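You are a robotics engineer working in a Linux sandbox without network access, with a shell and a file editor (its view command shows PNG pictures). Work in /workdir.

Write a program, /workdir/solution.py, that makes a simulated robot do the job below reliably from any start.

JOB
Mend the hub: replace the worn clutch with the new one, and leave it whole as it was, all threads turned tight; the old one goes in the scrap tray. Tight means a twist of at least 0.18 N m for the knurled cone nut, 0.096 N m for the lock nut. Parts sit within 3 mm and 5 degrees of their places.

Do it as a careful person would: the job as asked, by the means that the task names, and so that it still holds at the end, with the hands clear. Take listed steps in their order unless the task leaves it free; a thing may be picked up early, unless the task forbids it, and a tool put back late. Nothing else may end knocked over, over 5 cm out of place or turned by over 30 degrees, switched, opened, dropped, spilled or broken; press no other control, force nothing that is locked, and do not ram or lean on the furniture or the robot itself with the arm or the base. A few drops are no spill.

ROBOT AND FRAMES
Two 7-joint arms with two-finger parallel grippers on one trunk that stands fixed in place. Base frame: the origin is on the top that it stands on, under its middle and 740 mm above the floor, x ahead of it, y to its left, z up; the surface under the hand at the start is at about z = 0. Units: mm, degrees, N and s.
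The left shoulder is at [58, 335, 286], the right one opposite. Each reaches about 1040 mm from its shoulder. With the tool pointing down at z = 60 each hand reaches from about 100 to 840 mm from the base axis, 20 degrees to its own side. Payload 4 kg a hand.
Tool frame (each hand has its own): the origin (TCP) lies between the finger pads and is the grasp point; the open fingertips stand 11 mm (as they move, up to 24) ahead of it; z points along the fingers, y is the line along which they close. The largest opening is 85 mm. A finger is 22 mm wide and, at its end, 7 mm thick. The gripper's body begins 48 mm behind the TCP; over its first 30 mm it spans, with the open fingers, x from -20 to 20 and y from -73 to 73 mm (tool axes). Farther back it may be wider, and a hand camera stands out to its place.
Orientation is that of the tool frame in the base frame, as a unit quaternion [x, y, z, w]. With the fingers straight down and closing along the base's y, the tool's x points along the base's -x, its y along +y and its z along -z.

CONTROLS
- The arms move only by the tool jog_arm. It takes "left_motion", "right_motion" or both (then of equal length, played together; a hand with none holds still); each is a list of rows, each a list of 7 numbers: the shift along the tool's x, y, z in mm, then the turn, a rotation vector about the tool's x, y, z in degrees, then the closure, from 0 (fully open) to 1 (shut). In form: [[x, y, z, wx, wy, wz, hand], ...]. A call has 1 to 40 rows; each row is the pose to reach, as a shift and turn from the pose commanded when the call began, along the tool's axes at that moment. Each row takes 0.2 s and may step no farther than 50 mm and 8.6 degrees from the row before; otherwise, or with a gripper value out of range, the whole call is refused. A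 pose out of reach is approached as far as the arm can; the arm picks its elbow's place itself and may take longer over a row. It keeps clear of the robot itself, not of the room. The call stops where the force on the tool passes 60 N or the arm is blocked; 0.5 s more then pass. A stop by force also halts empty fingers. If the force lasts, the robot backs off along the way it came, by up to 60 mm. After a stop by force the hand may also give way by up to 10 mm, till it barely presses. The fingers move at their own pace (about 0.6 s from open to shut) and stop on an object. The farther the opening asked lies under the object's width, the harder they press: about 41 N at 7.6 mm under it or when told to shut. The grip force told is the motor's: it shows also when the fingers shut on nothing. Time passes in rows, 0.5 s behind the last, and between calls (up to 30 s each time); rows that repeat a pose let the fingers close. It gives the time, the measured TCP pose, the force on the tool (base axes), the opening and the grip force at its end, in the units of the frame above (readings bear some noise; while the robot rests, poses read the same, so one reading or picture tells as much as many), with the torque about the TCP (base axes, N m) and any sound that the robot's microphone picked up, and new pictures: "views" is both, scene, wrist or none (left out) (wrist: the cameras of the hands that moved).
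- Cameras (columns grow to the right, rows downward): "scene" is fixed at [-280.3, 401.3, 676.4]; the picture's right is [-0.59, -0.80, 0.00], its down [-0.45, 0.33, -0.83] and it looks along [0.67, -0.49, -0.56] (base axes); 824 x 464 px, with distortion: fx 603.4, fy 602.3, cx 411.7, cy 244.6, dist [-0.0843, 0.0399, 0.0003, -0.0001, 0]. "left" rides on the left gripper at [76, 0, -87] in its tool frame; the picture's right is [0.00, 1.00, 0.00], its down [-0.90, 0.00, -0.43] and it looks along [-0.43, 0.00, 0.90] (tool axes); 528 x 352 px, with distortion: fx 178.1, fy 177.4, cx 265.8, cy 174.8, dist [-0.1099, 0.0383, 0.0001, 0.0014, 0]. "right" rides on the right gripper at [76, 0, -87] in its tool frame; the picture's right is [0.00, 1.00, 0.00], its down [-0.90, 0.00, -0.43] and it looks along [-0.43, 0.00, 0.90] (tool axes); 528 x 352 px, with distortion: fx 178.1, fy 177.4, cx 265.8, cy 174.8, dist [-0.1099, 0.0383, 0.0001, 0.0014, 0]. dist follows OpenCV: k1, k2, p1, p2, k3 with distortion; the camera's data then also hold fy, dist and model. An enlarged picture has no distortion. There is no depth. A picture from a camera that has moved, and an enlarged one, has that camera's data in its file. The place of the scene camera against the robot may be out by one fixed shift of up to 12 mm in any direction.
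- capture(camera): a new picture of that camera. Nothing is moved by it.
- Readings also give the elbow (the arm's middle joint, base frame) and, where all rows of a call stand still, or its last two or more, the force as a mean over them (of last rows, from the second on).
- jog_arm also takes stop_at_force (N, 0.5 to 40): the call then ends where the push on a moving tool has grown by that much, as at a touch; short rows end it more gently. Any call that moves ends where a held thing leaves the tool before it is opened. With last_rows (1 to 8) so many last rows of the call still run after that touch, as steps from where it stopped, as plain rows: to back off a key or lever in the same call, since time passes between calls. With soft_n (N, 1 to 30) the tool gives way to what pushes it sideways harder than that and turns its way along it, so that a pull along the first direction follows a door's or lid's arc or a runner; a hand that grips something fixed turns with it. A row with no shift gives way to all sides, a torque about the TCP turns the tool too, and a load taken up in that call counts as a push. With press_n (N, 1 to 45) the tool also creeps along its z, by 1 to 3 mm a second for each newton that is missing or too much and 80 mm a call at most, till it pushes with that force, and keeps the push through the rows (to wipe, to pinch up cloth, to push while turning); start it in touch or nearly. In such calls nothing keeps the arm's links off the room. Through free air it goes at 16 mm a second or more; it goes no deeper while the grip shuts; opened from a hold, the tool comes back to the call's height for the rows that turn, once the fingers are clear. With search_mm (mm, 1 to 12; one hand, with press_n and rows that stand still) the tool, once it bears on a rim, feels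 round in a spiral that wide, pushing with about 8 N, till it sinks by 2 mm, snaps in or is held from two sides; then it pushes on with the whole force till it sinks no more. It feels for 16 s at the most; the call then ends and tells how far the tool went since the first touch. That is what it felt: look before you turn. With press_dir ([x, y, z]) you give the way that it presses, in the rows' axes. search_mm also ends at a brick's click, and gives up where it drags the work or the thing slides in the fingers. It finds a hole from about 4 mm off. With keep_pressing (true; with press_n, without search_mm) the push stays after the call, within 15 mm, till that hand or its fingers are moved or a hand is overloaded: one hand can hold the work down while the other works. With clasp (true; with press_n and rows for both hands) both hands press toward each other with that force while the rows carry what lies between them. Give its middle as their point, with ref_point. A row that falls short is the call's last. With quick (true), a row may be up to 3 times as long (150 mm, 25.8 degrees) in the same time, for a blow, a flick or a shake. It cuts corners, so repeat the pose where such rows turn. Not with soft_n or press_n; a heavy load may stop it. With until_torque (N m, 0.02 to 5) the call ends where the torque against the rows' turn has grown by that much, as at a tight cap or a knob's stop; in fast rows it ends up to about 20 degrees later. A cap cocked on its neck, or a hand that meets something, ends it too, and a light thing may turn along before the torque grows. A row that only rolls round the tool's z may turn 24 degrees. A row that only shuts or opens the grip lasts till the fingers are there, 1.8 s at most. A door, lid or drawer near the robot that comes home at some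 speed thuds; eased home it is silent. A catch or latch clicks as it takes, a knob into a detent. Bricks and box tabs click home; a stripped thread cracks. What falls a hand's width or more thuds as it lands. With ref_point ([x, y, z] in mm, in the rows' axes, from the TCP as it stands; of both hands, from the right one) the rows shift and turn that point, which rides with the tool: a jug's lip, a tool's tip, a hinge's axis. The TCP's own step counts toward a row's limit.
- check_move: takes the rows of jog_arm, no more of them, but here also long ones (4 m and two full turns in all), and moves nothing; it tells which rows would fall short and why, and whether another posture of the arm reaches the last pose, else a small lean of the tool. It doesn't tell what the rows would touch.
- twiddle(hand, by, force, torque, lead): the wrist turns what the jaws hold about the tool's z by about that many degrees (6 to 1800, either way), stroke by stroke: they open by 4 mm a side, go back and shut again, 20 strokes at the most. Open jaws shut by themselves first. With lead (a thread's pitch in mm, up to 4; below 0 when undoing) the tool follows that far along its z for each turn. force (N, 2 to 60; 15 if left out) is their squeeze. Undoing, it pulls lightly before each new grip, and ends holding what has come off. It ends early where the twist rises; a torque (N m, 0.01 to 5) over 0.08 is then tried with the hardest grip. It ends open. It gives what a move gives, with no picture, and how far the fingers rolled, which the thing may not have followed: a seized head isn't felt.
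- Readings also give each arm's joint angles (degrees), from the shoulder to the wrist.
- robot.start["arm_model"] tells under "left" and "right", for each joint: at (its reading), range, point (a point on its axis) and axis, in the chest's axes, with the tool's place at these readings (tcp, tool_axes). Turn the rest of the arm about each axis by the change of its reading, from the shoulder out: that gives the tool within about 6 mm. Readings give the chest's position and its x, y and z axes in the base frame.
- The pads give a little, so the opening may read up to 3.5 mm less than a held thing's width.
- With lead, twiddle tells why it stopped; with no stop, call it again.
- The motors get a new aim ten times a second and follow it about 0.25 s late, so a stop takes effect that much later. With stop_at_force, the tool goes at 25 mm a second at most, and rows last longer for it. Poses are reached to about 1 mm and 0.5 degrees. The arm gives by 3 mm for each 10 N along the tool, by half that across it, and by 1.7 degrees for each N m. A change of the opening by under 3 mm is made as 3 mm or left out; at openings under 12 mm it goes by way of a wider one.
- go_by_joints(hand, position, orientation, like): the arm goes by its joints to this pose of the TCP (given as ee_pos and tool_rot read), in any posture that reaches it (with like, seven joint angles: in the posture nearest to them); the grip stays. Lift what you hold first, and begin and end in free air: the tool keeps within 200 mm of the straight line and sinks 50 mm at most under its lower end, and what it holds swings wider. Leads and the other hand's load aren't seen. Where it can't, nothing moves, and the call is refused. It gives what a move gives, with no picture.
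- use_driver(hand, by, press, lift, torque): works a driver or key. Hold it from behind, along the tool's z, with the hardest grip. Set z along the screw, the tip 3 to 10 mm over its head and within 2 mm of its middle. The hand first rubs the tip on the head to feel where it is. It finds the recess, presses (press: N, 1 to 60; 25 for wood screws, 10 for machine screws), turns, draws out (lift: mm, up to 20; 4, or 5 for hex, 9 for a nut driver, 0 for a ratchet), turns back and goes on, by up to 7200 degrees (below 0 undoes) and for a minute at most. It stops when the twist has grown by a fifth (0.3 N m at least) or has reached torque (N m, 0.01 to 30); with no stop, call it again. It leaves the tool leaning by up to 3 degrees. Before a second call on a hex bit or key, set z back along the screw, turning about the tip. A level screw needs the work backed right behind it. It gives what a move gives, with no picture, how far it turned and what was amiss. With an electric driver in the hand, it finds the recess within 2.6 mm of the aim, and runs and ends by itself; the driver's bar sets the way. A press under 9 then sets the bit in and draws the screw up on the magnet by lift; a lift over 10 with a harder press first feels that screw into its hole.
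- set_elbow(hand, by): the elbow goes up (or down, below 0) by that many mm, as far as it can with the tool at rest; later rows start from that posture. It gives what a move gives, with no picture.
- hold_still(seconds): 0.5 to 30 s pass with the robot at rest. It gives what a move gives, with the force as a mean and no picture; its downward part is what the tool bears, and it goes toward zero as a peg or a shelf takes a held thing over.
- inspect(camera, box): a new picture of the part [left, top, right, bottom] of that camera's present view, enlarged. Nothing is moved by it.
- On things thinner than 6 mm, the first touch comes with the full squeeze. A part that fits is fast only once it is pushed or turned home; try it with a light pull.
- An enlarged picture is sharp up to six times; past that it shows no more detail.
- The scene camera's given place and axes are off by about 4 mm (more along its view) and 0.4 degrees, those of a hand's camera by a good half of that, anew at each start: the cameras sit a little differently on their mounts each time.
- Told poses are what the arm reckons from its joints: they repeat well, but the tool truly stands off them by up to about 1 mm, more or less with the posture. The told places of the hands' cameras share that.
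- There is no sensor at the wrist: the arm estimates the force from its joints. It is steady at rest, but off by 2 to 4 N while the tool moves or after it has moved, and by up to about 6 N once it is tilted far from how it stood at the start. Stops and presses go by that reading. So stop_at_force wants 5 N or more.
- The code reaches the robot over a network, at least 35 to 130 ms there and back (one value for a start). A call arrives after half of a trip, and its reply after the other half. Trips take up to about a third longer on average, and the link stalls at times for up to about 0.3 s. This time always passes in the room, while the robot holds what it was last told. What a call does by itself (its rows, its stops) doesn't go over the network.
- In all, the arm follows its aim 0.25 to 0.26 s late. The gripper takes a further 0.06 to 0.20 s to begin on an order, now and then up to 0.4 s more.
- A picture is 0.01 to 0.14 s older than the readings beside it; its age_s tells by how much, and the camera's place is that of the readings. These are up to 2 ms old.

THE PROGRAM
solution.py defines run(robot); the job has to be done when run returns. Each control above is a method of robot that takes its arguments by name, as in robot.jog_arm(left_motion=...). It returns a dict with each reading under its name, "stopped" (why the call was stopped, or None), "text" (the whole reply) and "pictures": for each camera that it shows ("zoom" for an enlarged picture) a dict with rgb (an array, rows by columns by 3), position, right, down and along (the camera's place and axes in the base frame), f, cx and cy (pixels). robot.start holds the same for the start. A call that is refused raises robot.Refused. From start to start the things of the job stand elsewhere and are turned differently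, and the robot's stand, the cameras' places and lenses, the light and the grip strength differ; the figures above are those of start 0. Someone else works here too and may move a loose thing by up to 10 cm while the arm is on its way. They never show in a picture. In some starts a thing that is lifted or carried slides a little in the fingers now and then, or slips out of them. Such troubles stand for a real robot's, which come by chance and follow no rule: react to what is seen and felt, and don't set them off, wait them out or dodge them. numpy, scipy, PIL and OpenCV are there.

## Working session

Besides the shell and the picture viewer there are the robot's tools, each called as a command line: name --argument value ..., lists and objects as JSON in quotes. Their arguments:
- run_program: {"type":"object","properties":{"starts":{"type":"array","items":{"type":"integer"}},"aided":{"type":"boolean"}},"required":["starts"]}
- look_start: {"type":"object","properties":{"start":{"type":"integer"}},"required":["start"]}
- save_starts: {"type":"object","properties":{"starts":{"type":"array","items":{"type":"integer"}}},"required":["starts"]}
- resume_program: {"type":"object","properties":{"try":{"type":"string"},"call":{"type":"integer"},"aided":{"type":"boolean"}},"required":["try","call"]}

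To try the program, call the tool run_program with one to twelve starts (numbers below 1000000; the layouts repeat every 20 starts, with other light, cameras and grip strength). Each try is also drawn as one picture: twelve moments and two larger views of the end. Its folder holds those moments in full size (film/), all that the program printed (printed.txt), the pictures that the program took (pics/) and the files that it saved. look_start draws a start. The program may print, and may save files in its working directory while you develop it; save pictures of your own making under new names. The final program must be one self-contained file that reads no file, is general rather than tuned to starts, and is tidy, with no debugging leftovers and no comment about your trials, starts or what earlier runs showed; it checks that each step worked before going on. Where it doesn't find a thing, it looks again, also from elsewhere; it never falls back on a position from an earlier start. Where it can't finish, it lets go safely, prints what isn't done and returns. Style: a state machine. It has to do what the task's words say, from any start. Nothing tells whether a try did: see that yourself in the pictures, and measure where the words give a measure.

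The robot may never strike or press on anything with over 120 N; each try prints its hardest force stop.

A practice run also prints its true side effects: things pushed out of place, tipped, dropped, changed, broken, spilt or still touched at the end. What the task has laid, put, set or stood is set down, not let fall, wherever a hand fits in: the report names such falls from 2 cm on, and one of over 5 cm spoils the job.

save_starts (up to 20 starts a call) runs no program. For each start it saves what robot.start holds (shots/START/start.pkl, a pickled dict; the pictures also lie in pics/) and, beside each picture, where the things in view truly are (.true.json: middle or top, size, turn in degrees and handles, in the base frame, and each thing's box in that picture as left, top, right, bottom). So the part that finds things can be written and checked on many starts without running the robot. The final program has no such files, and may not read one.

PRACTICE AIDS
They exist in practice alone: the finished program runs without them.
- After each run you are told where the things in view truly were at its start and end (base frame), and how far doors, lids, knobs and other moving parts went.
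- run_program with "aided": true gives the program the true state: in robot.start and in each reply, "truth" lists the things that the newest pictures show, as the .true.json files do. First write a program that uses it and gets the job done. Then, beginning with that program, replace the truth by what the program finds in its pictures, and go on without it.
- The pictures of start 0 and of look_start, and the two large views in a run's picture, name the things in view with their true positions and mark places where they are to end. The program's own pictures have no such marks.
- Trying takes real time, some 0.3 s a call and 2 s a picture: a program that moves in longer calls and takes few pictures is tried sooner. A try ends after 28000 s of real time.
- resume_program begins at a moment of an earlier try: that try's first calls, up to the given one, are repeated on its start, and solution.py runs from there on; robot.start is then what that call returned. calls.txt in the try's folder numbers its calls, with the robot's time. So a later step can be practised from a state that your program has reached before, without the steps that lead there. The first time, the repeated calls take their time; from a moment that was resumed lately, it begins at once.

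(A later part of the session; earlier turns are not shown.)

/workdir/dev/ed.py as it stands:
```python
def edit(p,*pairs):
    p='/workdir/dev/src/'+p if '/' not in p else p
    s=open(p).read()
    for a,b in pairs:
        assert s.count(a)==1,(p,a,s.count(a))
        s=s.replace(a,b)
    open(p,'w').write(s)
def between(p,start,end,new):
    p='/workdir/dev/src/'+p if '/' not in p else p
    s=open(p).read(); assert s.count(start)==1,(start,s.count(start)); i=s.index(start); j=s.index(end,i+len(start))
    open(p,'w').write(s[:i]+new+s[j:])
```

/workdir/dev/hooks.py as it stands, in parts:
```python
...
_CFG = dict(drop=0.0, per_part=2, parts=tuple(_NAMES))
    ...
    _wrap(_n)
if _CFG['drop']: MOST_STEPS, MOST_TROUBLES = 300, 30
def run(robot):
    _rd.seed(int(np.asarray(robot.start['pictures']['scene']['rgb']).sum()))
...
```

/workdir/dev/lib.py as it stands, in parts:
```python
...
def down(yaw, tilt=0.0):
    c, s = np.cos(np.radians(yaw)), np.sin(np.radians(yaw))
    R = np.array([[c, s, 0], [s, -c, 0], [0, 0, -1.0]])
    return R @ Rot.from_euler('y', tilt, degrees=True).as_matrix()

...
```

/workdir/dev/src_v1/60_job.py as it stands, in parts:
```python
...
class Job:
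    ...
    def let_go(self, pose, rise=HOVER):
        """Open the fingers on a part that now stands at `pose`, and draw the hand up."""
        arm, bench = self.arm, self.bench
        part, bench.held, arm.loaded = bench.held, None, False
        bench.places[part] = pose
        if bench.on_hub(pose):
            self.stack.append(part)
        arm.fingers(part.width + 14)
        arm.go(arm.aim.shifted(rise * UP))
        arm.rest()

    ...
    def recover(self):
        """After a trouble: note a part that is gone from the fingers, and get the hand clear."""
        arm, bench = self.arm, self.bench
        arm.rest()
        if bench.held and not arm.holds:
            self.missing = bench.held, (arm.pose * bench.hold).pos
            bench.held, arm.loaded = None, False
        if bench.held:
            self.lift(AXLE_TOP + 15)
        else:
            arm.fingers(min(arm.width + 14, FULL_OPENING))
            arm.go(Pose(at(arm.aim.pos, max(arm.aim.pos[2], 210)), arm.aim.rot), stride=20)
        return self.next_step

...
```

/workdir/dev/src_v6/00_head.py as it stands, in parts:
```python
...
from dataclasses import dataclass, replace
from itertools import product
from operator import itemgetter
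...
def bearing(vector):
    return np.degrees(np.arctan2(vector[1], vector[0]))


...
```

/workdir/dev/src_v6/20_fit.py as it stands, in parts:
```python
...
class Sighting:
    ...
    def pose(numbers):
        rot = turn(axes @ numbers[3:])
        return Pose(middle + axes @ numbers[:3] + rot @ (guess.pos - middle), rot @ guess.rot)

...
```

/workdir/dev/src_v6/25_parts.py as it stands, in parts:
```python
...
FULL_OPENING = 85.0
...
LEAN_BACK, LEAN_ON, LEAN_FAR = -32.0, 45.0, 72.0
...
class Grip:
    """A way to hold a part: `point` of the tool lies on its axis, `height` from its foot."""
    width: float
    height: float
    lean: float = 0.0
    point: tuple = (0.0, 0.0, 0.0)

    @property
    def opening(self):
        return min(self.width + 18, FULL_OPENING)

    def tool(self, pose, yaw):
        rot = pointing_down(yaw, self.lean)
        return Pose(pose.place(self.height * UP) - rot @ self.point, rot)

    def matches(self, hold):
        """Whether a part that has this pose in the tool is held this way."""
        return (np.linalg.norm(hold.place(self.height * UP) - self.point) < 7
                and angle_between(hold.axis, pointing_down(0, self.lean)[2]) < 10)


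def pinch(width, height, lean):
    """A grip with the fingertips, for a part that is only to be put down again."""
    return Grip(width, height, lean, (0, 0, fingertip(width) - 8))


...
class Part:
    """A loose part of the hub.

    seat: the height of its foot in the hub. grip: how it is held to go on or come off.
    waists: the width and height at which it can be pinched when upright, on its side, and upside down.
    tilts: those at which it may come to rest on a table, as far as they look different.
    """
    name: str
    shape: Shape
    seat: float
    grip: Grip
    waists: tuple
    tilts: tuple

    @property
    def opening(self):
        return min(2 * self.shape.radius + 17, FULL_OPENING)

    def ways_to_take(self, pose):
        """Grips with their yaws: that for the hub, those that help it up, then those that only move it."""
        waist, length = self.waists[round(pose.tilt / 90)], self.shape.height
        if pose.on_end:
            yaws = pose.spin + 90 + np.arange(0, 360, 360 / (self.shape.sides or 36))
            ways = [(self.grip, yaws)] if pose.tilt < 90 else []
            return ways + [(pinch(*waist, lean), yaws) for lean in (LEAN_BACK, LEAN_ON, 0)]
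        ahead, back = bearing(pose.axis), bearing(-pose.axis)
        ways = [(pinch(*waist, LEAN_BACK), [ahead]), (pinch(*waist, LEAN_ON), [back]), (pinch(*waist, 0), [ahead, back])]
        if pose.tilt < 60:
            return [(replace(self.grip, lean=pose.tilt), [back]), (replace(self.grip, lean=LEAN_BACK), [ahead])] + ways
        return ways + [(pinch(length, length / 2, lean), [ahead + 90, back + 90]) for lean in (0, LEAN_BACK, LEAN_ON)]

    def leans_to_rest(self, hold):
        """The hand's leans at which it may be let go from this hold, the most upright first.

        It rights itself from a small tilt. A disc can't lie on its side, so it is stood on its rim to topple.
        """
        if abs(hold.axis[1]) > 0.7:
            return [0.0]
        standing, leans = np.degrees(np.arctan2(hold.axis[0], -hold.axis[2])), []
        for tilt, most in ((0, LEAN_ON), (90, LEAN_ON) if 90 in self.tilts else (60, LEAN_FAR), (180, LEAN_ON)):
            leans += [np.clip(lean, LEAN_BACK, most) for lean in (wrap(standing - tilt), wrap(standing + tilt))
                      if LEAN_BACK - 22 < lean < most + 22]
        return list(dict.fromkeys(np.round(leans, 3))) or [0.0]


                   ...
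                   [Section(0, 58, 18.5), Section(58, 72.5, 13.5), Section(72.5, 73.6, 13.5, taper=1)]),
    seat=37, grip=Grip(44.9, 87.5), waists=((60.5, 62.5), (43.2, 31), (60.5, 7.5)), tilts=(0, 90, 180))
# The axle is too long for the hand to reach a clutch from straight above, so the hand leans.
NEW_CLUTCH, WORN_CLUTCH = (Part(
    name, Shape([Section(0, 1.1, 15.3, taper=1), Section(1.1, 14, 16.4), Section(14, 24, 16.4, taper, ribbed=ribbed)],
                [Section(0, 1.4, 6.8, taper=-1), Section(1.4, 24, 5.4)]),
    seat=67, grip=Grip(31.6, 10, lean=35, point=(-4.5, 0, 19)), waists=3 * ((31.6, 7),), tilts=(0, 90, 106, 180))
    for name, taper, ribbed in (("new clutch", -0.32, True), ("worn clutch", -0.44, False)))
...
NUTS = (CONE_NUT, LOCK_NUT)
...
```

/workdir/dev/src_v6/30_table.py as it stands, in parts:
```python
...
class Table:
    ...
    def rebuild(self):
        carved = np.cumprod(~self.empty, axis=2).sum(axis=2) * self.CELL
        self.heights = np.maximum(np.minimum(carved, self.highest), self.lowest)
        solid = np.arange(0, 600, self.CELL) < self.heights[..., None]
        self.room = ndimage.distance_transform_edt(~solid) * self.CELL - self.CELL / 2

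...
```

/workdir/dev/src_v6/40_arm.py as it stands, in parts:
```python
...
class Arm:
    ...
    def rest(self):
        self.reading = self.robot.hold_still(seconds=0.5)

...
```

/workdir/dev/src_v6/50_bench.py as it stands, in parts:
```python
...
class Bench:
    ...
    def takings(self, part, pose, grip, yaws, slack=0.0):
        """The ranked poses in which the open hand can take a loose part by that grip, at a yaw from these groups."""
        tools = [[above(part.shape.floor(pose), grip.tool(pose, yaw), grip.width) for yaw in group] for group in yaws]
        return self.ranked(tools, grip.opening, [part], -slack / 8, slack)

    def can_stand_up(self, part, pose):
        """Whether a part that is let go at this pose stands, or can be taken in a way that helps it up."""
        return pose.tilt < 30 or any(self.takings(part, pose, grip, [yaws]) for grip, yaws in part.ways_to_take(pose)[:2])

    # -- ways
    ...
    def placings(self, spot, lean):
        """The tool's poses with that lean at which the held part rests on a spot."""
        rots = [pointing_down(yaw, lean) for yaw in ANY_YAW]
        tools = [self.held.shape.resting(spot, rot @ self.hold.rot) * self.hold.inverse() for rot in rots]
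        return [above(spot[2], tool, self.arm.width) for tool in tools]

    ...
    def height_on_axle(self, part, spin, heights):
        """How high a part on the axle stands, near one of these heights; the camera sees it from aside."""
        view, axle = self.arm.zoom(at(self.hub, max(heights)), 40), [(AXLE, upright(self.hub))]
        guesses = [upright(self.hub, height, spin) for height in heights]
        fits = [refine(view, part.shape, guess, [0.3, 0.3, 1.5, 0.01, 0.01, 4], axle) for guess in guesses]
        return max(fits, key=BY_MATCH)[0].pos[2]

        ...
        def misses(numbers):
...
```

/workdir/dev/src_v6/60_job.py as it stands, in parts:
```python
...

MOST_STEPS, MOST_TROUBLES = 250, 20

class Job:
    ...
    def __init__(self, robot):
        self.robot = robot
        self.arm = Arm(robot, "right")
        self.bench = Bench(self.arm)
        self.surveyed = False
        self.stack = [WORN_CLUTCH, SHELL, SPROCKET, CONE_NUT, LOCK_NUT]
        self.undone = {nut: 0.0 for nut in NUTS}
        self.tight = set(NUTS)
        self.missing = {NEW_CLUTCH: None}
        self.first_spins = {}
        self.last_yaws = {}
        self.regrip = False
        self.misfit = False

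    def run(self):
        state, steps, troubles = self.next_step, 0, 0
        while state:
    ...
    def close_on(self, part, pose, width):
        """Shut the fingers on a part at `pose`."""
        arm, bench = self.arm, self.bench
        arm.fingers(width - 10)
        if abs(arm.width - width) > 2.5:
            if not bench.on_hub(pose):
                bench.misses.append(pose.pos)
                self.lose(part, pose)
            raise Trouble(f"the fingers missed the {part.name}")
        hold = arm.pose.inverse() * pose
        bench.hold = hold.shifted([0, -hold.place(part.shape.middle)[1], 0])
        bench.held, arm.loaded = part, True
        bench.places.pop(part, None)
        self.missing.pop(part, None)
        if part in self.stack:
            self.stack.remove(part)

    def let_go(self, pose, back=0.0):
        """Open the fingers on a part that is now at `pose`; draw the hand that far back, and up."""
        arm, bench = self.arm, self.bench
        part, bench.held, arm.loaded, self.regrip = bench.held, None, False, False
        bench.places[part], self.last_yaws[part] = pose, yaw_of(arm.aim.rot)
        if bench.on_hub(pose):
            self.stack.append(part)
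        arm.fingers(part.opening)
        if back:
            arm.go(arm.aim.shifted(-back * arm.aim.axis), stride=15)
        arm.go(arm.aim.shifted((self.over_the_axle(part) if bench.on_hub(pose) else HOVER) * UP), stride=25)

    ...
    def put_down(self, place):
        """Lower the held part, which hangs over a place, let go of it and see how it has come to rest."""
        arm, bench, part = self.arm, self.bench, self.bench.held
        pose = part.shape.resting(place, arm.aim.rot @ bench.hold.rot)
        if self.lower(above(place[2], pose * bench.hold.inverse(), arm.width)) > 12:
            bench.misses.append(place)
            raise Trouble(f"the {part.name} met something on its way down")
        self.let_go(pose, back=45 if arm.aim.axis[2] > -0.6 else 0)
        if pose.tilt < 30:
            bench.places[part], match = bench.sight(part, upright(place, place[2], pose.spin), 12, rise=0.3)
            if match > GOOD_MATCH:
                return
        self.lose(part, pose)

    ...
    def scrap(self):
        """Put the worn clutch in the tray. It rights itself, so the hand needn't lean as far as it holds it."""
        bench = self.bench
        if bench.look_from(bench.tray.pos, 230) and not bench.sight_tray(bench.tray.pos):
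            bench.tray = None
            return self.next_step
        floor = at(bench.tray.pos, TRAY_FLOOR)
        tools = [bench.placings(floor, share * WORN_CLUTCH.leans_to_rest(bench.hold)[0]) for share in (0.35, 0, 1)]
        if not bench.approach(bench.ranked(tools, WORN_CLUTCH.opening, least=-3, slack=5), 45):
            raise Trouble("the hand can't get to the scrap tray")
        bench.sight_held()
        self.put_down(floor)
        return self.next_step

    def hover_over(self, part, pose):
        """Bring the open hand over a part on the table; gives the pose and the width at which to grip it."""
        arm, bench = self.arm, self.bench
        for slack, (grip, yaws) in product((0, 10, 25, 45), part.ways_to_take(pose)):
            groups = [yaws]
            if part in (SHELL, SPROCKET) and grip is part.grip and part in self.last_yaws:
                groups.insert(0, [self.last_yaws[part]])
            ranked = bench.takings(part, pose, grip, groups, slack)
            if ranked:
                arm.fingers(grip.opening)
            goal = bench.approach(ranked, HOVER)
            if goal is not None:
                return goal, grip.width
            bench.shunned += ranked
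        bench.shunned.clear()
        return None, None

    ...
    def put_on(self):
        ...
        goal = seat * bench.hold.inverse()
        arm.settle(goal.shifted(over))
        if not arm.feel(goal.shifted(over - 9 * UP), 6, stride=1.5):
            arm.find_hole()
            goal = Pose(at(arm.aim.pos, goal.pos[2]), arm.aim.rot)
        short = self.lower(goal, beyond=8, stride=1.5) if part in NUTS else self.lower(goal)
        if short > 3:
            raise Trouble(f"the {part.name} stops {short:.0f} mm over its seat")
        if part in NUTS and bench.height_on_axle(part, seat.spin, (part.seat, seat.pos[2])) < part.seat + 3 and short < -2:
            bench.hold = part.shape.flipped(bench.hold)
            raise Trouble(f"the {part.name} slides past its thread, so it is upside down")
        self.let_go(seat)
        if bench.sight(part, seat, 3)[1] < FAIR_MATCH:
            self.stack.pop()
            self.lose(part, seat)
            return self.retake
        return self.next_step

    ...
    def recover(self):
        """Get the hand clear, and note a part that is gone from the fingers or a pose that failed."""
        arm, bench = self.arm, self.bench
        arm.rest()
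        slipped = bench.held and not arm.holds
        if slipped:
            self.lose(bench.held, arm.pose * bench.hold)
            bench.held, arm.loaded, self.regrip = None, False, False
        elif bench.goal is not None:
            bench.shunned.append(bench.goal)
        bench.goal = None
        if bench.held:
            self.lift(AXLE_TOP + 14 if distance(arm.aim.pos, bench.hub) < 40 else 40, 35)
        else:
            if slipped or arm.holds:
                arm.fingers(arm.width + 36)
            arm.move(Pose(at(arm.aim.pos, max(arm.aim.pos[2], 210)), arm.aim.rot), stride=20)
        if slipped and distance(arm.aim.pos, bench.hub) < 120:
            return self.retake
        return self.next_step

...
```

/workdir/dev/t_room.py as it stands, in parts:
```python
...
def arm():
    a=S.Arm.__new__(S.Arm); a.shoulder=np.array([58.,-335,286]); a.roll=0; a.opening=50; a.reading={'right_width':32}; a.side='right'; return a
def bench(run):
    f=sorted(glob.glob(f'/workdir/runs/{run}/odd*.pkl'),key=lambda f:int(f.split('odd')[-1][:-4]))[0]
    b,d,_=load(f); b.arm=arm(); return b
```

```bash
cd /workdir
python3 - <<'P'
import sys; sys.path.insert(0,'dev')
from ed import *
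edit('25_parts.py',
('''    point: tuple = (0.0, 0.0, 0.0)

    @property
    def opening(self):
        return min(self.width + 18, FULL_OPENING)
''','''    point: tuple = (0.0, 0.0, 0.0)
    play: float = 18.0

    @property
    def opening(self):
        return min(self.width + self.play, FULL_OPENING)
'''),
('''    tilts: those at which it may come to rest on a table, as far as they look different.
    """''','''    tilts: those at which it may come to rest on a table, as far as they look different.
    low_grip: for a part that would swing round in the fingers if it were pinched upside down.
    """'''),
('''    tilts: tuple

''','''    tilts: tuple
    low_grip: Grip = None

'''),
('''    seat=37, grip=Grip(44.9, 87.5), waists=((60.5, 62.5), (43.2, 31), (60.5, 7.5)), tilts=(0, 90, 180))
''','''    seat=37, grip=Grip(44.9, 87.5), waists=((60.5, 62.5), (43.2, 31), (60.5, 7.5)), tilts=(0, 90, 180),
    low_grip=replace(pinch(43.2, 42.6, lean=55), play=38))
'''))
between('25_parts.py','    def ways_to_take(self, pose):','    def leans_to_rest','''    def ways_to_take(self, pose):
        """Grips with their yaws: those that help it up or to the hub, and those that only move it."""
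        waist, length = self.waists[round(pose.tilt / 90)], self.shape.height
        if pose.on_end:
            yaws = pose.spin + 90 + np.arange(0, 360, 360 / (self.shape.sides or 36))
            ways = [(pinch(*waist, lean), yaws) for lean in (LEAN_BACK, LEAN_ON, 0)]
            if pose.tilt < 90:
                return [(self.grip, yaws)], ways
            return [(self.low_grip, yaws)] if self.low_grip else ways[:2], ways[2:]
        ahead, back = bearing(pose.axis), bearing(-pose.axis)
        ways = [(pinch(*waist, LEAN_BACK), [ahead]), (pinch(*waist, LEAN_ON), [back]),
                (pinch(*waist, 0), [ahead, back])]
        if pose.tilt < 60:
            return [(replace(self.grip, lean=pose.tilt), [back]), (replace(self.grip, lean=LEAN_BACK), [ahead])], ways
        endwise = [(pinch(length, length / 2, lean), [ahead + 90, back + 90]) for lean in (0, LEAN_BACK, LEAN_ON)]
        return ways[:2], ways[2:] + endwise

''')
edit('30_table.py',
('''        carved = np.cumprod(~self.empty, axis=2).sum(axis=2) * self.CELL
        self.heights = np.maximum(np.minimum(carved, self.highest), self.lowest)
        solid''','''        """Pile up what stands on the table. A thing may lean away from the robot, where it hides the wood."""
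        nearer_x, nearer_y = (np.arange(len(line)) - np.sign(line).astype(int) for line in (self.XS, self.YS))
        layer, carved = ~self.empty[..., 0], np.zeros(self.lowest.shape)
        for k, level in enumerate(self.ZS):
            layer = layer & ~self.empty[..., k] & (self.highest > level)
            carved[layer] = level + self.CELL
            layer = layer | layer[nearer_x] | layer[:, nearer_y]
        self.heights = np.maximum(carved, self.lowest)
        solid'''))
edit('50_bench.py',
('''        return pose.tilt < 30 or any(self.takings(part, pose, grip, [yaws]) for grip, yaws in part.ways_to_take(pose)[:2])
''','''        helping, _ = part.ways_to_take(pose)
        return pose.tilt < 30 or any(self.takings(part, pose, grip, [yaws]) for grip, yaws in helping)
'''))
edit('60_job.py',
('MOST_STEPS, MOST_TROUBLES = 250, 20','MOST_STEPS, MOST_TROUBLES = 300, 30'),
('''        self.regrip = False
        self.misfit = False

    def run''','''        self.regrip = False
        self.balked = False
        self.misfit = False

    def run'''),
('''        bench.held, arm.loaded = part, True
''','''        bench.held, arm.loaded = part, True
        self.regrip = self.balked = False
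'''),
('part, bench.held, arm.loaded, self.regrip = bench.held, None, False, False','part, bench.held, arm.loaded = bench.held, None, False'),
('bench.held, arm.loaded, self.regrip = None, False, False','bench.held, arm.loaded = None, False'),
('''        """Lower the held part, which hangs over a place, let go of it and see how it has come to rest."""
''','''        """Lower the held part, which hangs over a place, let go of it and see how it has come to rest.

        If it bears too early at two places running, it is the part that hangs lower than it seems.
        """
'''),
('''arm.width)) > 12:
            bench.misses.append(place)
''','''arm.width)) > 12 and not self.balked:
            self.balked = True
            bench.misses.append(place)
'''),
('''        """Put the worn clutch in the tray. It rights itself, so the hand needn't lean as far as it holds it."""''',
 '''        """Put the worn clutch in the tray. It needn't stand there, so the hand leans as suits its reach."""'''),
('''        tools = [bench.placings(floor, share * WORN_CLUTCH.leans_to_rest(bench.hold)[0]) for share in (0.35, 0, 1)]
''','''        tools = [bench.placings(floor, lean) for lean in (12, 25, -12, 35, -25)]
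'''),
('product((0, 10, 25, 45), part.ways_to_take(pose))','product((0, 10, 25, 45), chain(*part.ways_to_take(pose)))'),
('''        if part in NUTS and bench.height_on_axle(part, seat.spin, (part.seat, seat.pos[2])) < part.seat + 3 and short < -2:
''','''        sunk = part in NUTS and short < -2
        if sunk and bench.height_on_axle(part, seat.spin, (part.seat, seat.pos[2])) < part.seat + 3:
'''))
edit('00_head.py',('from itertools import product','from itertools import chain, product'))
edit('/workdir/dev/hooks.py',("if _CFG['drop']: MOST_STEPS, MOST_TROUBLES = 300, 30\n",""))
P
dev/build.sh dev; cat dev/t_room.py; sed -n 1,60p dev/data.py
```

```text
1880 solution.py
import sys; sys.path.insert(0,'/workdir/dev')
from t_odd import *
def arm():
    a=S.Arm.__new__(S.Arm); a.shoulder=np.array([58.,-335,286]); a.roll=0; a.opening=50; a.reading={'right_width':32}; a.side='right'; return a
def bench(run):
    f=sorted(glob.glob(f'/workdir/runs/{run}/odd*.pkl'),key=lambda f:int(f.split('odd')[-1][:-4]))[0]
    b,d,_=load(f); b.arm=arm(); return b
import glob, json, pickle, os, numpy as np, cv2
np.set_printoptions(precision=2, suppress=True, linewidth=170)
def src(*prefixes):
    g = {'__name__': 'sol'}
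    import sys, types
    m = types.ModuleType('sol'); sys.modules['sol'] = m
    code = ''.join(open(f).read() for f in sorted(glob.glob('/workdir/dev/src/*.py')))
    open('/tmp/sol.py', 'w').write(code)
    exec(compile(code, '/tmp/sol.py', 'exec'), m.__dict__)
    return m
def pic(f):
    c = {k: (np.array(v) if isinstance(v, list) else v) for k, v in json.load(open(f.replace('.png', '.json'))).items()}
    c['rgb'] = cv2.imread(f)[:, :, ::-1].copy(); return c
def truth0(start):
    d = {}
    for f in glob.glob(f'/workdir/shots/{start % 20}/pics/*.true.json'):
        for t in json.load(open(f))['things']:
            d[t['name']] = np.array(t.get('centre', t.get('top'))); d[t['name'] + ' yaw'] = t['yaw']
    return d
def mont(ims, cols, out='/workdir/pics/a.png', w=None):
    if w: ims = [cv2.resize(i, (w, int(i.shape[0]*w/i.shape[1])), interpolation=cv2.INTER_AREA) for i in ims]
    h = max(i.shape[0] for i in ims); w = max(i.shape[1] for i in ims)
    o = np.zeros((h*((len(ims)+cols-1)//cols), w*cols, 3), 'u1')
    for k, i in enumerate(ims): o[k//cols*h:k//cols*h+i.shape[0], k%cols*w:k%cols*w+i.shape[1]] = i
    cv2.imwrite(out, o[:, :, ::-1])
def draw(S, view, shape, pose, im=None, k=2, col=(0,255,0), blinds=()):
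    if im is None: im = cv2.resize(view.rgb, None, fx=k, fy=k, interpolation=cv2.INTER_CUBIC)
    s = S.Sighting(view, shape, pose, blinds)
    if len(s.points):
        _,_,m = s.match(pose, 2)
        for u,q in zip(s.pixels(pose), m): cv2.circle(im, tuple(int(round(v*16)) for v in (u+0.5)*k-0.5), 20, col if q>0.5 else (255,0,255), -1, cv2.LINE_AA, 4)
    return im
def picmap(run):
    calls=[int(l.split()[0].strip(':.')) for l in open(f'/workdir/runs/{run}/calls.txt') if 'inspect' in l or 'capture' in l]
    pics=sorted((f for f in glob.glob(f'/workdir/runs/{run}/pics/*.png') if not os.path.basename(f).startswith('000')), key=lambda f:int(os.path.basename(f).split('_')[0]))
    assert len(calls)==len(pics),(len(calls),len(pics))
    return dict(zip(calls,pics))
def recs(S,run):
    M=picmap(run); R=pickle.load(open(f'/workdir/runs/{run}/rec.pkl','rb'))
    for r in R: r['file']=M.get(r['call']); r['pose']=S.Pose(r['pos'],r['rot']); r['run']=run
    return R
def view_of(S,r):
    v=S.View(pic(r['file'])); v.pose=S.Pose(*r['cam']); v.covered=np.unpackbits(r['covered'])[:v.covered.size].reshape(v.covered.shape); return v

def shrink(v,pt,most=4.4):
    k=most/v.scale(pt)
    if k<1:
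        size=np.round(v.size*k).astype(int); kk=size/v.size
        v.rgb=cv2.resize(v.rgb,tuple(map(int,size)),interpolation=cv2.INTER_AREA); v.covered=cv2.resize(v.covered,tuple(map(int,size)),interpolation=cv2.INTER_NEAREST)
        v.focal=v.focal*kk; v.centre=(v.centre+.5)*kk-.5; v.size=size; v.tensors={}
    return v
```

run_program --starts '[108,114,119,113,115,116,118,100,101,102]'

```text
start 108: the program ran to its end; ended at 795 s after 405 calls; force stops 0; side effects: none; picture: runs/026_start108/film.png
truly, at the start (base frame, mm): clutch middle [256.0, -4.0, 12.0], turned 178.0 degrees; hub shell middle [160.0, 150.0, 74.0], turned -90.0 degrees; sprocket driver middle [160.0, 150.0, 112.0], turned -90.0 degrees; knurled cone nut middle [160.0, 150.0, 134.0], turned -90.0 degrees; lock nut middle [160.0, 150.0, 145.0], turned -90.0 degrees; scrap tray top [396.0, -165.0, 4.0], turned -129.0 degrees; hub leaflet middle [431.0, 242.0, 133.0], turned -93.0 degrees; scrap tray middle [396.0, -165.0, 14.0], turned -129.0 degrees; game leaflet middle [726.0, 50.0, 133.0], turned 90.0 degrees
truly, at the end (base frame, mm): clutch middle [161.0, 149.0, 79.0], turned 7.0 degrees; hub shell middle [160.0, 150.0, 74.0], turned -90.0 degrees; sprocket driver middle [160.0, 150.0, 112.0], turned -91.0 degrees; knurled cone nut middle [160.0, 150.0, 134.0], turned 114.0 degrees; lock nut middle [160.0, 150.0, 145.0], turned 160.0 degrees; worn clutch middle [395.0, -164.0, 16.0], turned -151.0 degrees; scrap tray top [396.0, -165.0, 4.0], turned -129.0 degrees; scrap tray middle [396.0, -165.0, 14.0], turned -129.0 degrees; pump valve middle [250.0, -525.0, 36.0], turned -90.0 degrees; dispenser leaflet middle [469.0, -570.0, 133.0],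 turned -90.0 degrees
The hub is mended and the worn clutch is in the scrap tray.

start 114: the program ran to its end; ended at 814 s after 443 calls; force stops 0; side effects: none; picture: runs/026_start114/film.png
truly, at the start (base frame, mm): clutch middle [203.0, -168.0, 12.0], turned 0.0 degrees; hub shell middle [210.0, 50.0, 74.0], turned -90.0 degrees; sprocket driver middle [210.0, 50.0, 112.0], turned -90.0 degrees; knurled cone nut middle [210.0, 50.0, 134.0], turned -90.0 degrees; lock nut middle [210.0, 50.0, 145.0], turned -90.0 degrees; scrap tray top [450.0, -242.0, 4.0], turned -80.0 degrees; hub leaflet middle [430.0, 201.0, 133.0], turned -91.0 degrees; scrap tray middle [450.0, -242.0, 14.0], turned -80.0 degrees
truly, at the end (base frame, mm): clutch middle [210.0, 50.0, 79.0], turned -40.0 degrees; hub shell middle [211.0, 50.0, 74.0], turned -89.0 degrees; sprocket driver middle [211.0, 50.0, 112.0], turned -71.0 degrees; knurled cone nut middle [210.0, 50.0, 134.0], turned 135.0 degrees; lock nut middle [210.0, 50.0, 145.0], turned 149.0 degrees; worn clutch middle [450.0, -242.0, 16.0], turned -145.0 degrees; scrap tray top [450.0, -243.0, 4.0], turned -80.0 degrees; scrap tray middle [450.0, -243.0, 14.0], turned -80.0 degrees
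The hub is mended and the worn clutch is in the scrap tray.

start 119: the program ran to its end; ended at 923 s after 486 calls; force stops 0; side effects: none; picture: runs/026_start119/film.png
truly, at the start (base frame, mm): clutch middle [275.0, 36.0, 12.0], turned -159.0 degrees; hub shell middle [160.0, 150.0, 74.0], turned -90.0 degrees; sprocket driver middle [160.0, 150.0, 112.0], turned -90.0 degrees; knurled cone nut middle [160.0, 150.0, 134.0], turned -90.0 degrees; lock nut middle [160.0, 150.0, 145.0], turned -90.0 degrees; scrap tray top [242.0, -174.0, 4.0], turned -80.0 degrees; hub leaflet middle [426.0, 311.0, 133.0], turned -74.0 degrees; scrap tray middle [242.0, -174.0, 14.0], turned -80.0 degrees
truly, at the end (base frame, mm): clutch middle [160.0, 149.0, 79.0], turned -100.0 degrees; hub shell middle [160.0, 150.0, 74.0], turned -85.0 degrees; sprocket driver middle [160.0, 150.0, 112.0], turned -94.0 degrees; knurled cone nut middle [160.0, 150.0, 134.0], turned 130.0 degrees; lock nut middle [160.0, 150.0, 145.0], turned 150.0 degrees; worn clutch middle [240.0, -169.0, 16.0], turned 25.0 degrees; scrap tray top [242.0, -174.0, 4.0], turned -80.0 degrees; scrap tray middle [242.0, -174.0, 14.0], turned -80.0 degrees; pump valve middle [250.0, -525.0, 36.0], turned -90.0 degrees
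The hub is mended and the worn clutch is in the scrap tray.

start 113: the program ran to its end; ended at 830 s after 451 calls; force stops 0; side effects: none; picture: runs/026_start113/film.png
truly, at the start (base frame, mm): clutch middle [160.0, 36.0, 12.0], turned -157.0 degrees; hub shell middle [450.0, 90.0, 74.0], turned -180.0 degrees; sprocket driver middle [450.0, 90.0, 112.0], turned -180.0 degrees; knurled cone nut middle [450.0, 90.0, 134.0], turned -180.0 degrees; lock nut middle [450.0, 90.0, 145.0], turned -180.0 degrees; scrap tray top [295.0, 216.0, 4.0], turned -15.0 degrees; hub leaflet middle [543.0, -152.0, 133.0], turned -171.0 degrees; scrap tray middle [295.0, 216.0, 14.0], turned -15.0 degrees
truly, at the end (base frame, mm): clutch middle [450.0, 90.0, 79.0], turned 100.0 degrees; hub shell middle [450.0, 90.0, 74.0], turned -179.0 degrees; sprocket driver middle [450.0, 91.0, 112.0], turned -180.0 degrees; knurled cone nut middle [450.0, 90.0, 134.0], turned 24.0 degrees; lock nut middle [450.0, 90.0, 145.0], turned 70.0 degrees; worn clutch middle [295.0, 211.0, 16.0], turned -166.0 degrees; scrap tray top [295.0, 216.0, 4.0], turned -15.0 degrees; scrap tray middle [295.0, 216.0, 14.0], turned -15.0 degrees; hub leaflet middle [543.0, -152.0, 133.0], turned -171.0 degrees
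The hub is mended and the worn clutch is in the scrap tray.

start 115: the program ran to its end; ended at 831 s after 420 calls; force stops 0; side effects: none; picture: runs/026_start115/film.png
truly, at the start (base frame, mm): clutch middle [235.0, -133.0, 12.0], turned 54.0 degrees; hub shell middle [210.0, 0.0, 74.0], turned -90.0 degrees; sprocket driver middle [210.0, 0.0, 112.0], turned -90.0 degrees; knurled cone nut middle [210.0, 0.0, 134.0], turned -90.0 degrees; lock nut middle [210.0, 0.0, 145.0], turned -90.0 degrees; scrap tray top [387.0, -244.0, 4.0], turned -63.0 degrees; hub leaflet middle [415.0, 75.0, 133.0], turned -99.0 degrees; scrap tray middle [387.0, -244.0, 14.0], turned -63.0 degrees
truly, at the end (base frame, mm): clutch middle [209.0, 0.0, 79.0], turned -140.0 degrees; hub shell middle [210.0, 0.0, 74.0], turned -89.0 degrees; sprocket driver middle [210.0, 0.0, 112.0], turned -90.0 degrees; knurled cone nut middle [210.0, 0.0, 134.0], turned 111.0 degrees; lock nut middle [210.0, 0.0, 145.0], turned 149.0 degrees; worn clutch middle [389.0, -242.0, 16.0], turned 140.0 degrees; scrap tray top [386.0, -244.0, 4.0], turned -63.0 degrees; scrap tray middle [386.0, -244.0, 14.0], turned -63.0 degrees; hub leaflet middle [415.0, 75.0, 133.0], turned -99.0 degrees
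The hub is mended and the worn clutch is in the scrap tray.

start 116: the program ran to its end; ended at 814 s after 435 calls; force stops 0; side effects: none; picture: runs/026_start116/film.png
truly, at the start (base frame, mm): clutch middle [367.0, -132.0, 12.0], turned -48.0 degrees; hub shell middle [210.0, 100.0, 74.0], turned -90.0 degrees; sprocket driver middle [210.0, 100.0, 112.0], turned -90.0 degrees; knurled cone nut middle [210.0, 100.0, 134.0], turned -90.0 degrees; lock nut middle [210.0, 100.0, 145.0], turned -90.0 degrees; scrap tray top [368.0, -232.0, 4.0], turned -90.0 degrees; hub leaflet middle [530.0, 73.0, 133.0], turned -85.0 degrees; scrap tray middle [368.0, -232.0, 14.0], turned -90.0 degrees
truly, at the end (base frame, mm): clutch middle [209.0, 101.0, 79.0], turned 130.0 degrees; hub shell middle [210.0, 100.0, 74.0], turned -90.0 degrees; sprocket driver middle [209.0, 100.0, 112.0], turned -91.0 degrees; knurled cone nut middle [210.0, 100.0, 134.0], turned 119.0 degrees; lock nut middle [210.0, 100.0, 145.0], turned 150.0 degrees; worn clutch middle [373.0, -233.0, 16.0], turned -93.0 degrees; scrap tray top [368.0, -232.0, 4.0], turned -90.0 degrees; scrap tray middle [368.0, -232.0, 14.0], turned -90.0 degrees; pump valve middle [300.0, -575.0, 36.0], turned -90.0 degrees; shampoo button middle [236.0, -560.0, 18.0], turned -90.0 degrees
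The hub is mended and the worn clutch is in the scrap tray.

start 118: the program ran to its end; ended at 929 s after 493 calls; force stops 0; side effects: none; picture: runs/026_start118/film.png
truly, at the start (base frame, mm): clutch middle [119.0, 84.0, 12.0], turned -4.0 degrees; hub shell middle [210.0, 100.0, 74.0], turned -90.0 degrees; sprocket driver middle [210.0, 100.0, 112.0], turned -90.0 degrees; knurled cone nut middle [210.0, 100.0, 134.0], turned -90.0 degrees; lock nut middle [210.0, 100.0, 145.0], turned -90.0 degrees; scrap tray top [320.0, -299.0, 4.0], turned -76.0 degrees; hub leaflet middle [423.0, 297.0, 133.0], turned -89.0 degrees; scrap tray middle [320.0, -299.0, 14.0], turned -76.0 degrees
truly, at the end (base frame, mm): clutch middle [210.0, 101.0, 79.0], turned -96.0 degrees; hub shell middle [210.0, 100.0, 74.0], turned -91.0 degrees; sprocket driver middle [210.0, 100.0, 112.0], turned -91.0 degrees; knurled cone nut middle [210.0, 100.0, 134.0], turned 119.0 degrees; lock nut middle [210.0, 100.0, 145.0], turned 159.0 degrees; worn clutch middle [319.0, -302.0, 16.0], turned -94.0 degrees; scrap tray top [320.0, -299.0, 4.0], turned -76.0 degrees; scrap tray middle [320.0, -299.0, 14.0], turned -76.0 degrees; pump valve middle [300.0, -575.0, 36.0], turned -90.0 degrees; shampoo button middle [236.0, -560.0, 18.0], turned -90.0 degrees; pump valve middle [300.0, -630.0, 36.0], turned -90.0 degrees; pump holder middle [300.0, -630.0, 22.0], turned 0.0 degrees; body wash button middle [236.0, -640.0, 18.0], turned -90.0 degrees; dispenser leaflet middle [519.0, -620.0, 133.0], turned -90.0 degrees; locking bar middle [186.0, -640.0, 9.0], turned -90.0 degrees
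The hub is mended and the worn clutch is in the scrap tray.

start 100: the program ran to its end; ended at 798 s after 410 calls; force stops 0; side effects: none; picture: runs/026_start100/film.png
truly, at the start (base frame, mm): clutch middle [261.0, -106.0, 12.0], turned -33.0 degrees; hub shell middle [210.0, 100.0, 74.0], turned -90.0 degrees; sprocket driver middle [210.0, 100.0, 112.0], turned -90.0 degrees; knurled cone nut middle [210.0, 100.0, 134.0], turned -90.0 degrees; lock nut middle [210.0, 100.0, 145.0], turned -90.0 degrees; scrap tray top [451.0, -271.0, 4.0], turned -110.0 degrees; hub leaflet middle [453.0, 120.0, 133.0], turned -77.0 degrees
truly, at the end (base frame, mm): clutch middle [209.0, 100.0, 79.0], turned 176.0 degrees; hub shell middle [210.0, 101.0, 74.0], turned -89.0 degrees; sprocket driver middle [209.0, 101.0, 112.0], turned -90.0 degrees; knurled cone nut middle [210.0, 100.0, 134.0], turned 145.0 degrees; lock nut middle [210.0, 100.0, 145.0], turned -90.0 degrees; worn clutch middle [452.0, -267.0, 16.0], turned -111.0 degrees; scrap tray top [451.0, -271.0, 4.0], turned -110.0 degrees; scrap tray middle [451.0, -271.0, 14.0], turned -110.0 degrees; pump valve middle [300.0, -575.0, 36.0], turned -90.0 degrees; dispenser leaflet middle [519.0, -620.0, 133.0], turned -90.0 degrees; shampoo button middle [236.0, -560.0, 18.0], turned -90.0 degrees; pump valve middle [300.0, -630.0, 36.0], turned -90.0 degrees
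The hub is mended and the worn clutch is in the scrap tray.

start 101: the program ran to its end; ended at 841 s after 424 calls; force stops 0; side effects: none; picture: runs/026_start101/film.png
truly, at the start (base frame, mm): clutch middle [307.0, 105.0, 12.0], turned 135.0 degrees; hub shell middle [210.0, 50.0, 74.0], turned -90.0 degrees; sprocket driver middle [210.0, 50.0, 112.0], turned -90.0 degrees; knurled cone nut middle [210.0, 50.0, 134.0], turned -90.0 degrees; lock nut middle [210.0, 50.0, 145.0], turned -90.0 degrees; scrap tray top [306.0, -294.0, 4.0], turned -73.0 degrees; hub leaflet middle [495.0, 135.0, 133.0], turned -82.0 degrees; scrap tray middle [306.0, -294.0, 14.0], turned -73.0 degrees
truly, at the end (base frame, mm): clutch middle [210.0, 50.0, 79.0], turned 175.0 degrees; hub shell middle [210.0, 50.0, 74.0], turned -91.0 degrees; sprocket driver middle [209.0, 50.0, 112.0], turned -154.0 degrees; knurled cone nut middle [210.0, 50.0, 134.0], turned 132.0 degrees; lock nut middle [210.0, 50.0, 145.0], turned 149.0 degrees; worn clutch middle [311.0, -296.0, 16.0], turned -84.0 degrees; scrap tray top [306.0, -294.0, 4.0], turned -73.0 degrees; scrap tray middle [306.0, -294.0, 14.0], turned -73.0 degrees; pump valve middle [300.0, -625.0, 36.0], turned -90.0 degrees; shampoo button middle [236.0, -610.0, 18.0], turned -90.0 degrees; pump valve middle [300.0, -680.0, 36.0], turned -90.0 degrees; pump holder middle [300.0, -680.0, 22.0], turned 0.0 degrees
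The hub is mended and the worn clutch is in the scrap tray.

start 102: the program ran to its end; ended at 862 s after 454 calls; force stops 0; side effects: none; picture: runs/026_start102/film.png
truly, at the start (base frame, mm): clutch middle [114.0, -71.0, 12.0], turned 21.0 degrees; hub shell middle [160.0, 100.0, 74.0], turned -90.0 degrees; sprocket driver middle [160.0, 100.0, 112.0], turned -90.0 degrees; knurled cone nut middle [160.0, 100.0, 134.0], turned -90.0 degrees; lock nut middle [160.0, 100.0, 145.0], turned -90.0 degrees; scrap tray top [330.0, -256.0, 4.0], turned -105.0 degrees; hub leaflet middle [451.0, 248.0, 133.0], turned -72.0 degrees; scrap tray middle [330.0, -256.0, 14.0], turned -105.0 degrees
truly, at the end (base frame, mm): clutch middle [160.0, 99.0, 79.0], turned 20.0 degrees; hub shell middle [160.0, 99.0, 74.0], turned -89.0 degrees; sprocket driver middle [160.0, 100.0, 112.0], turned -90.0 degrees; knurled cone nut middle [160.0, 100.0, 134.0], turned 115.0 degrees; lock nut middle [160.0, 100.0, 145.0], turned 157.0 degrees; worn clutch middle [331.0, -260.0, 16.0], turned -130.0 degrees; scrap tray top [330.0, -256.0, 4.0], turned -105.0 degrees; scrap tray middle [330.0, -256.0, 14.0], turned -105.0 degrees; pump valve middle [250.0, -575.0, 36.0], turned -90.0 degrees; shampoo button middle [186.0, -560.0, 18.0], turned -90.0 degrees; dispenser leaflet middle [469.0, -620.0, 133.0], turned -90.0 degrees; pump valve middle [250.0, -630.0, 36.0], turned -90.0 degrees; pump holder middle [250.0, -630.0, 22.0], turned 0.0 degrees
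The hub is mended and the worn clutch is in the scrap tray.
```

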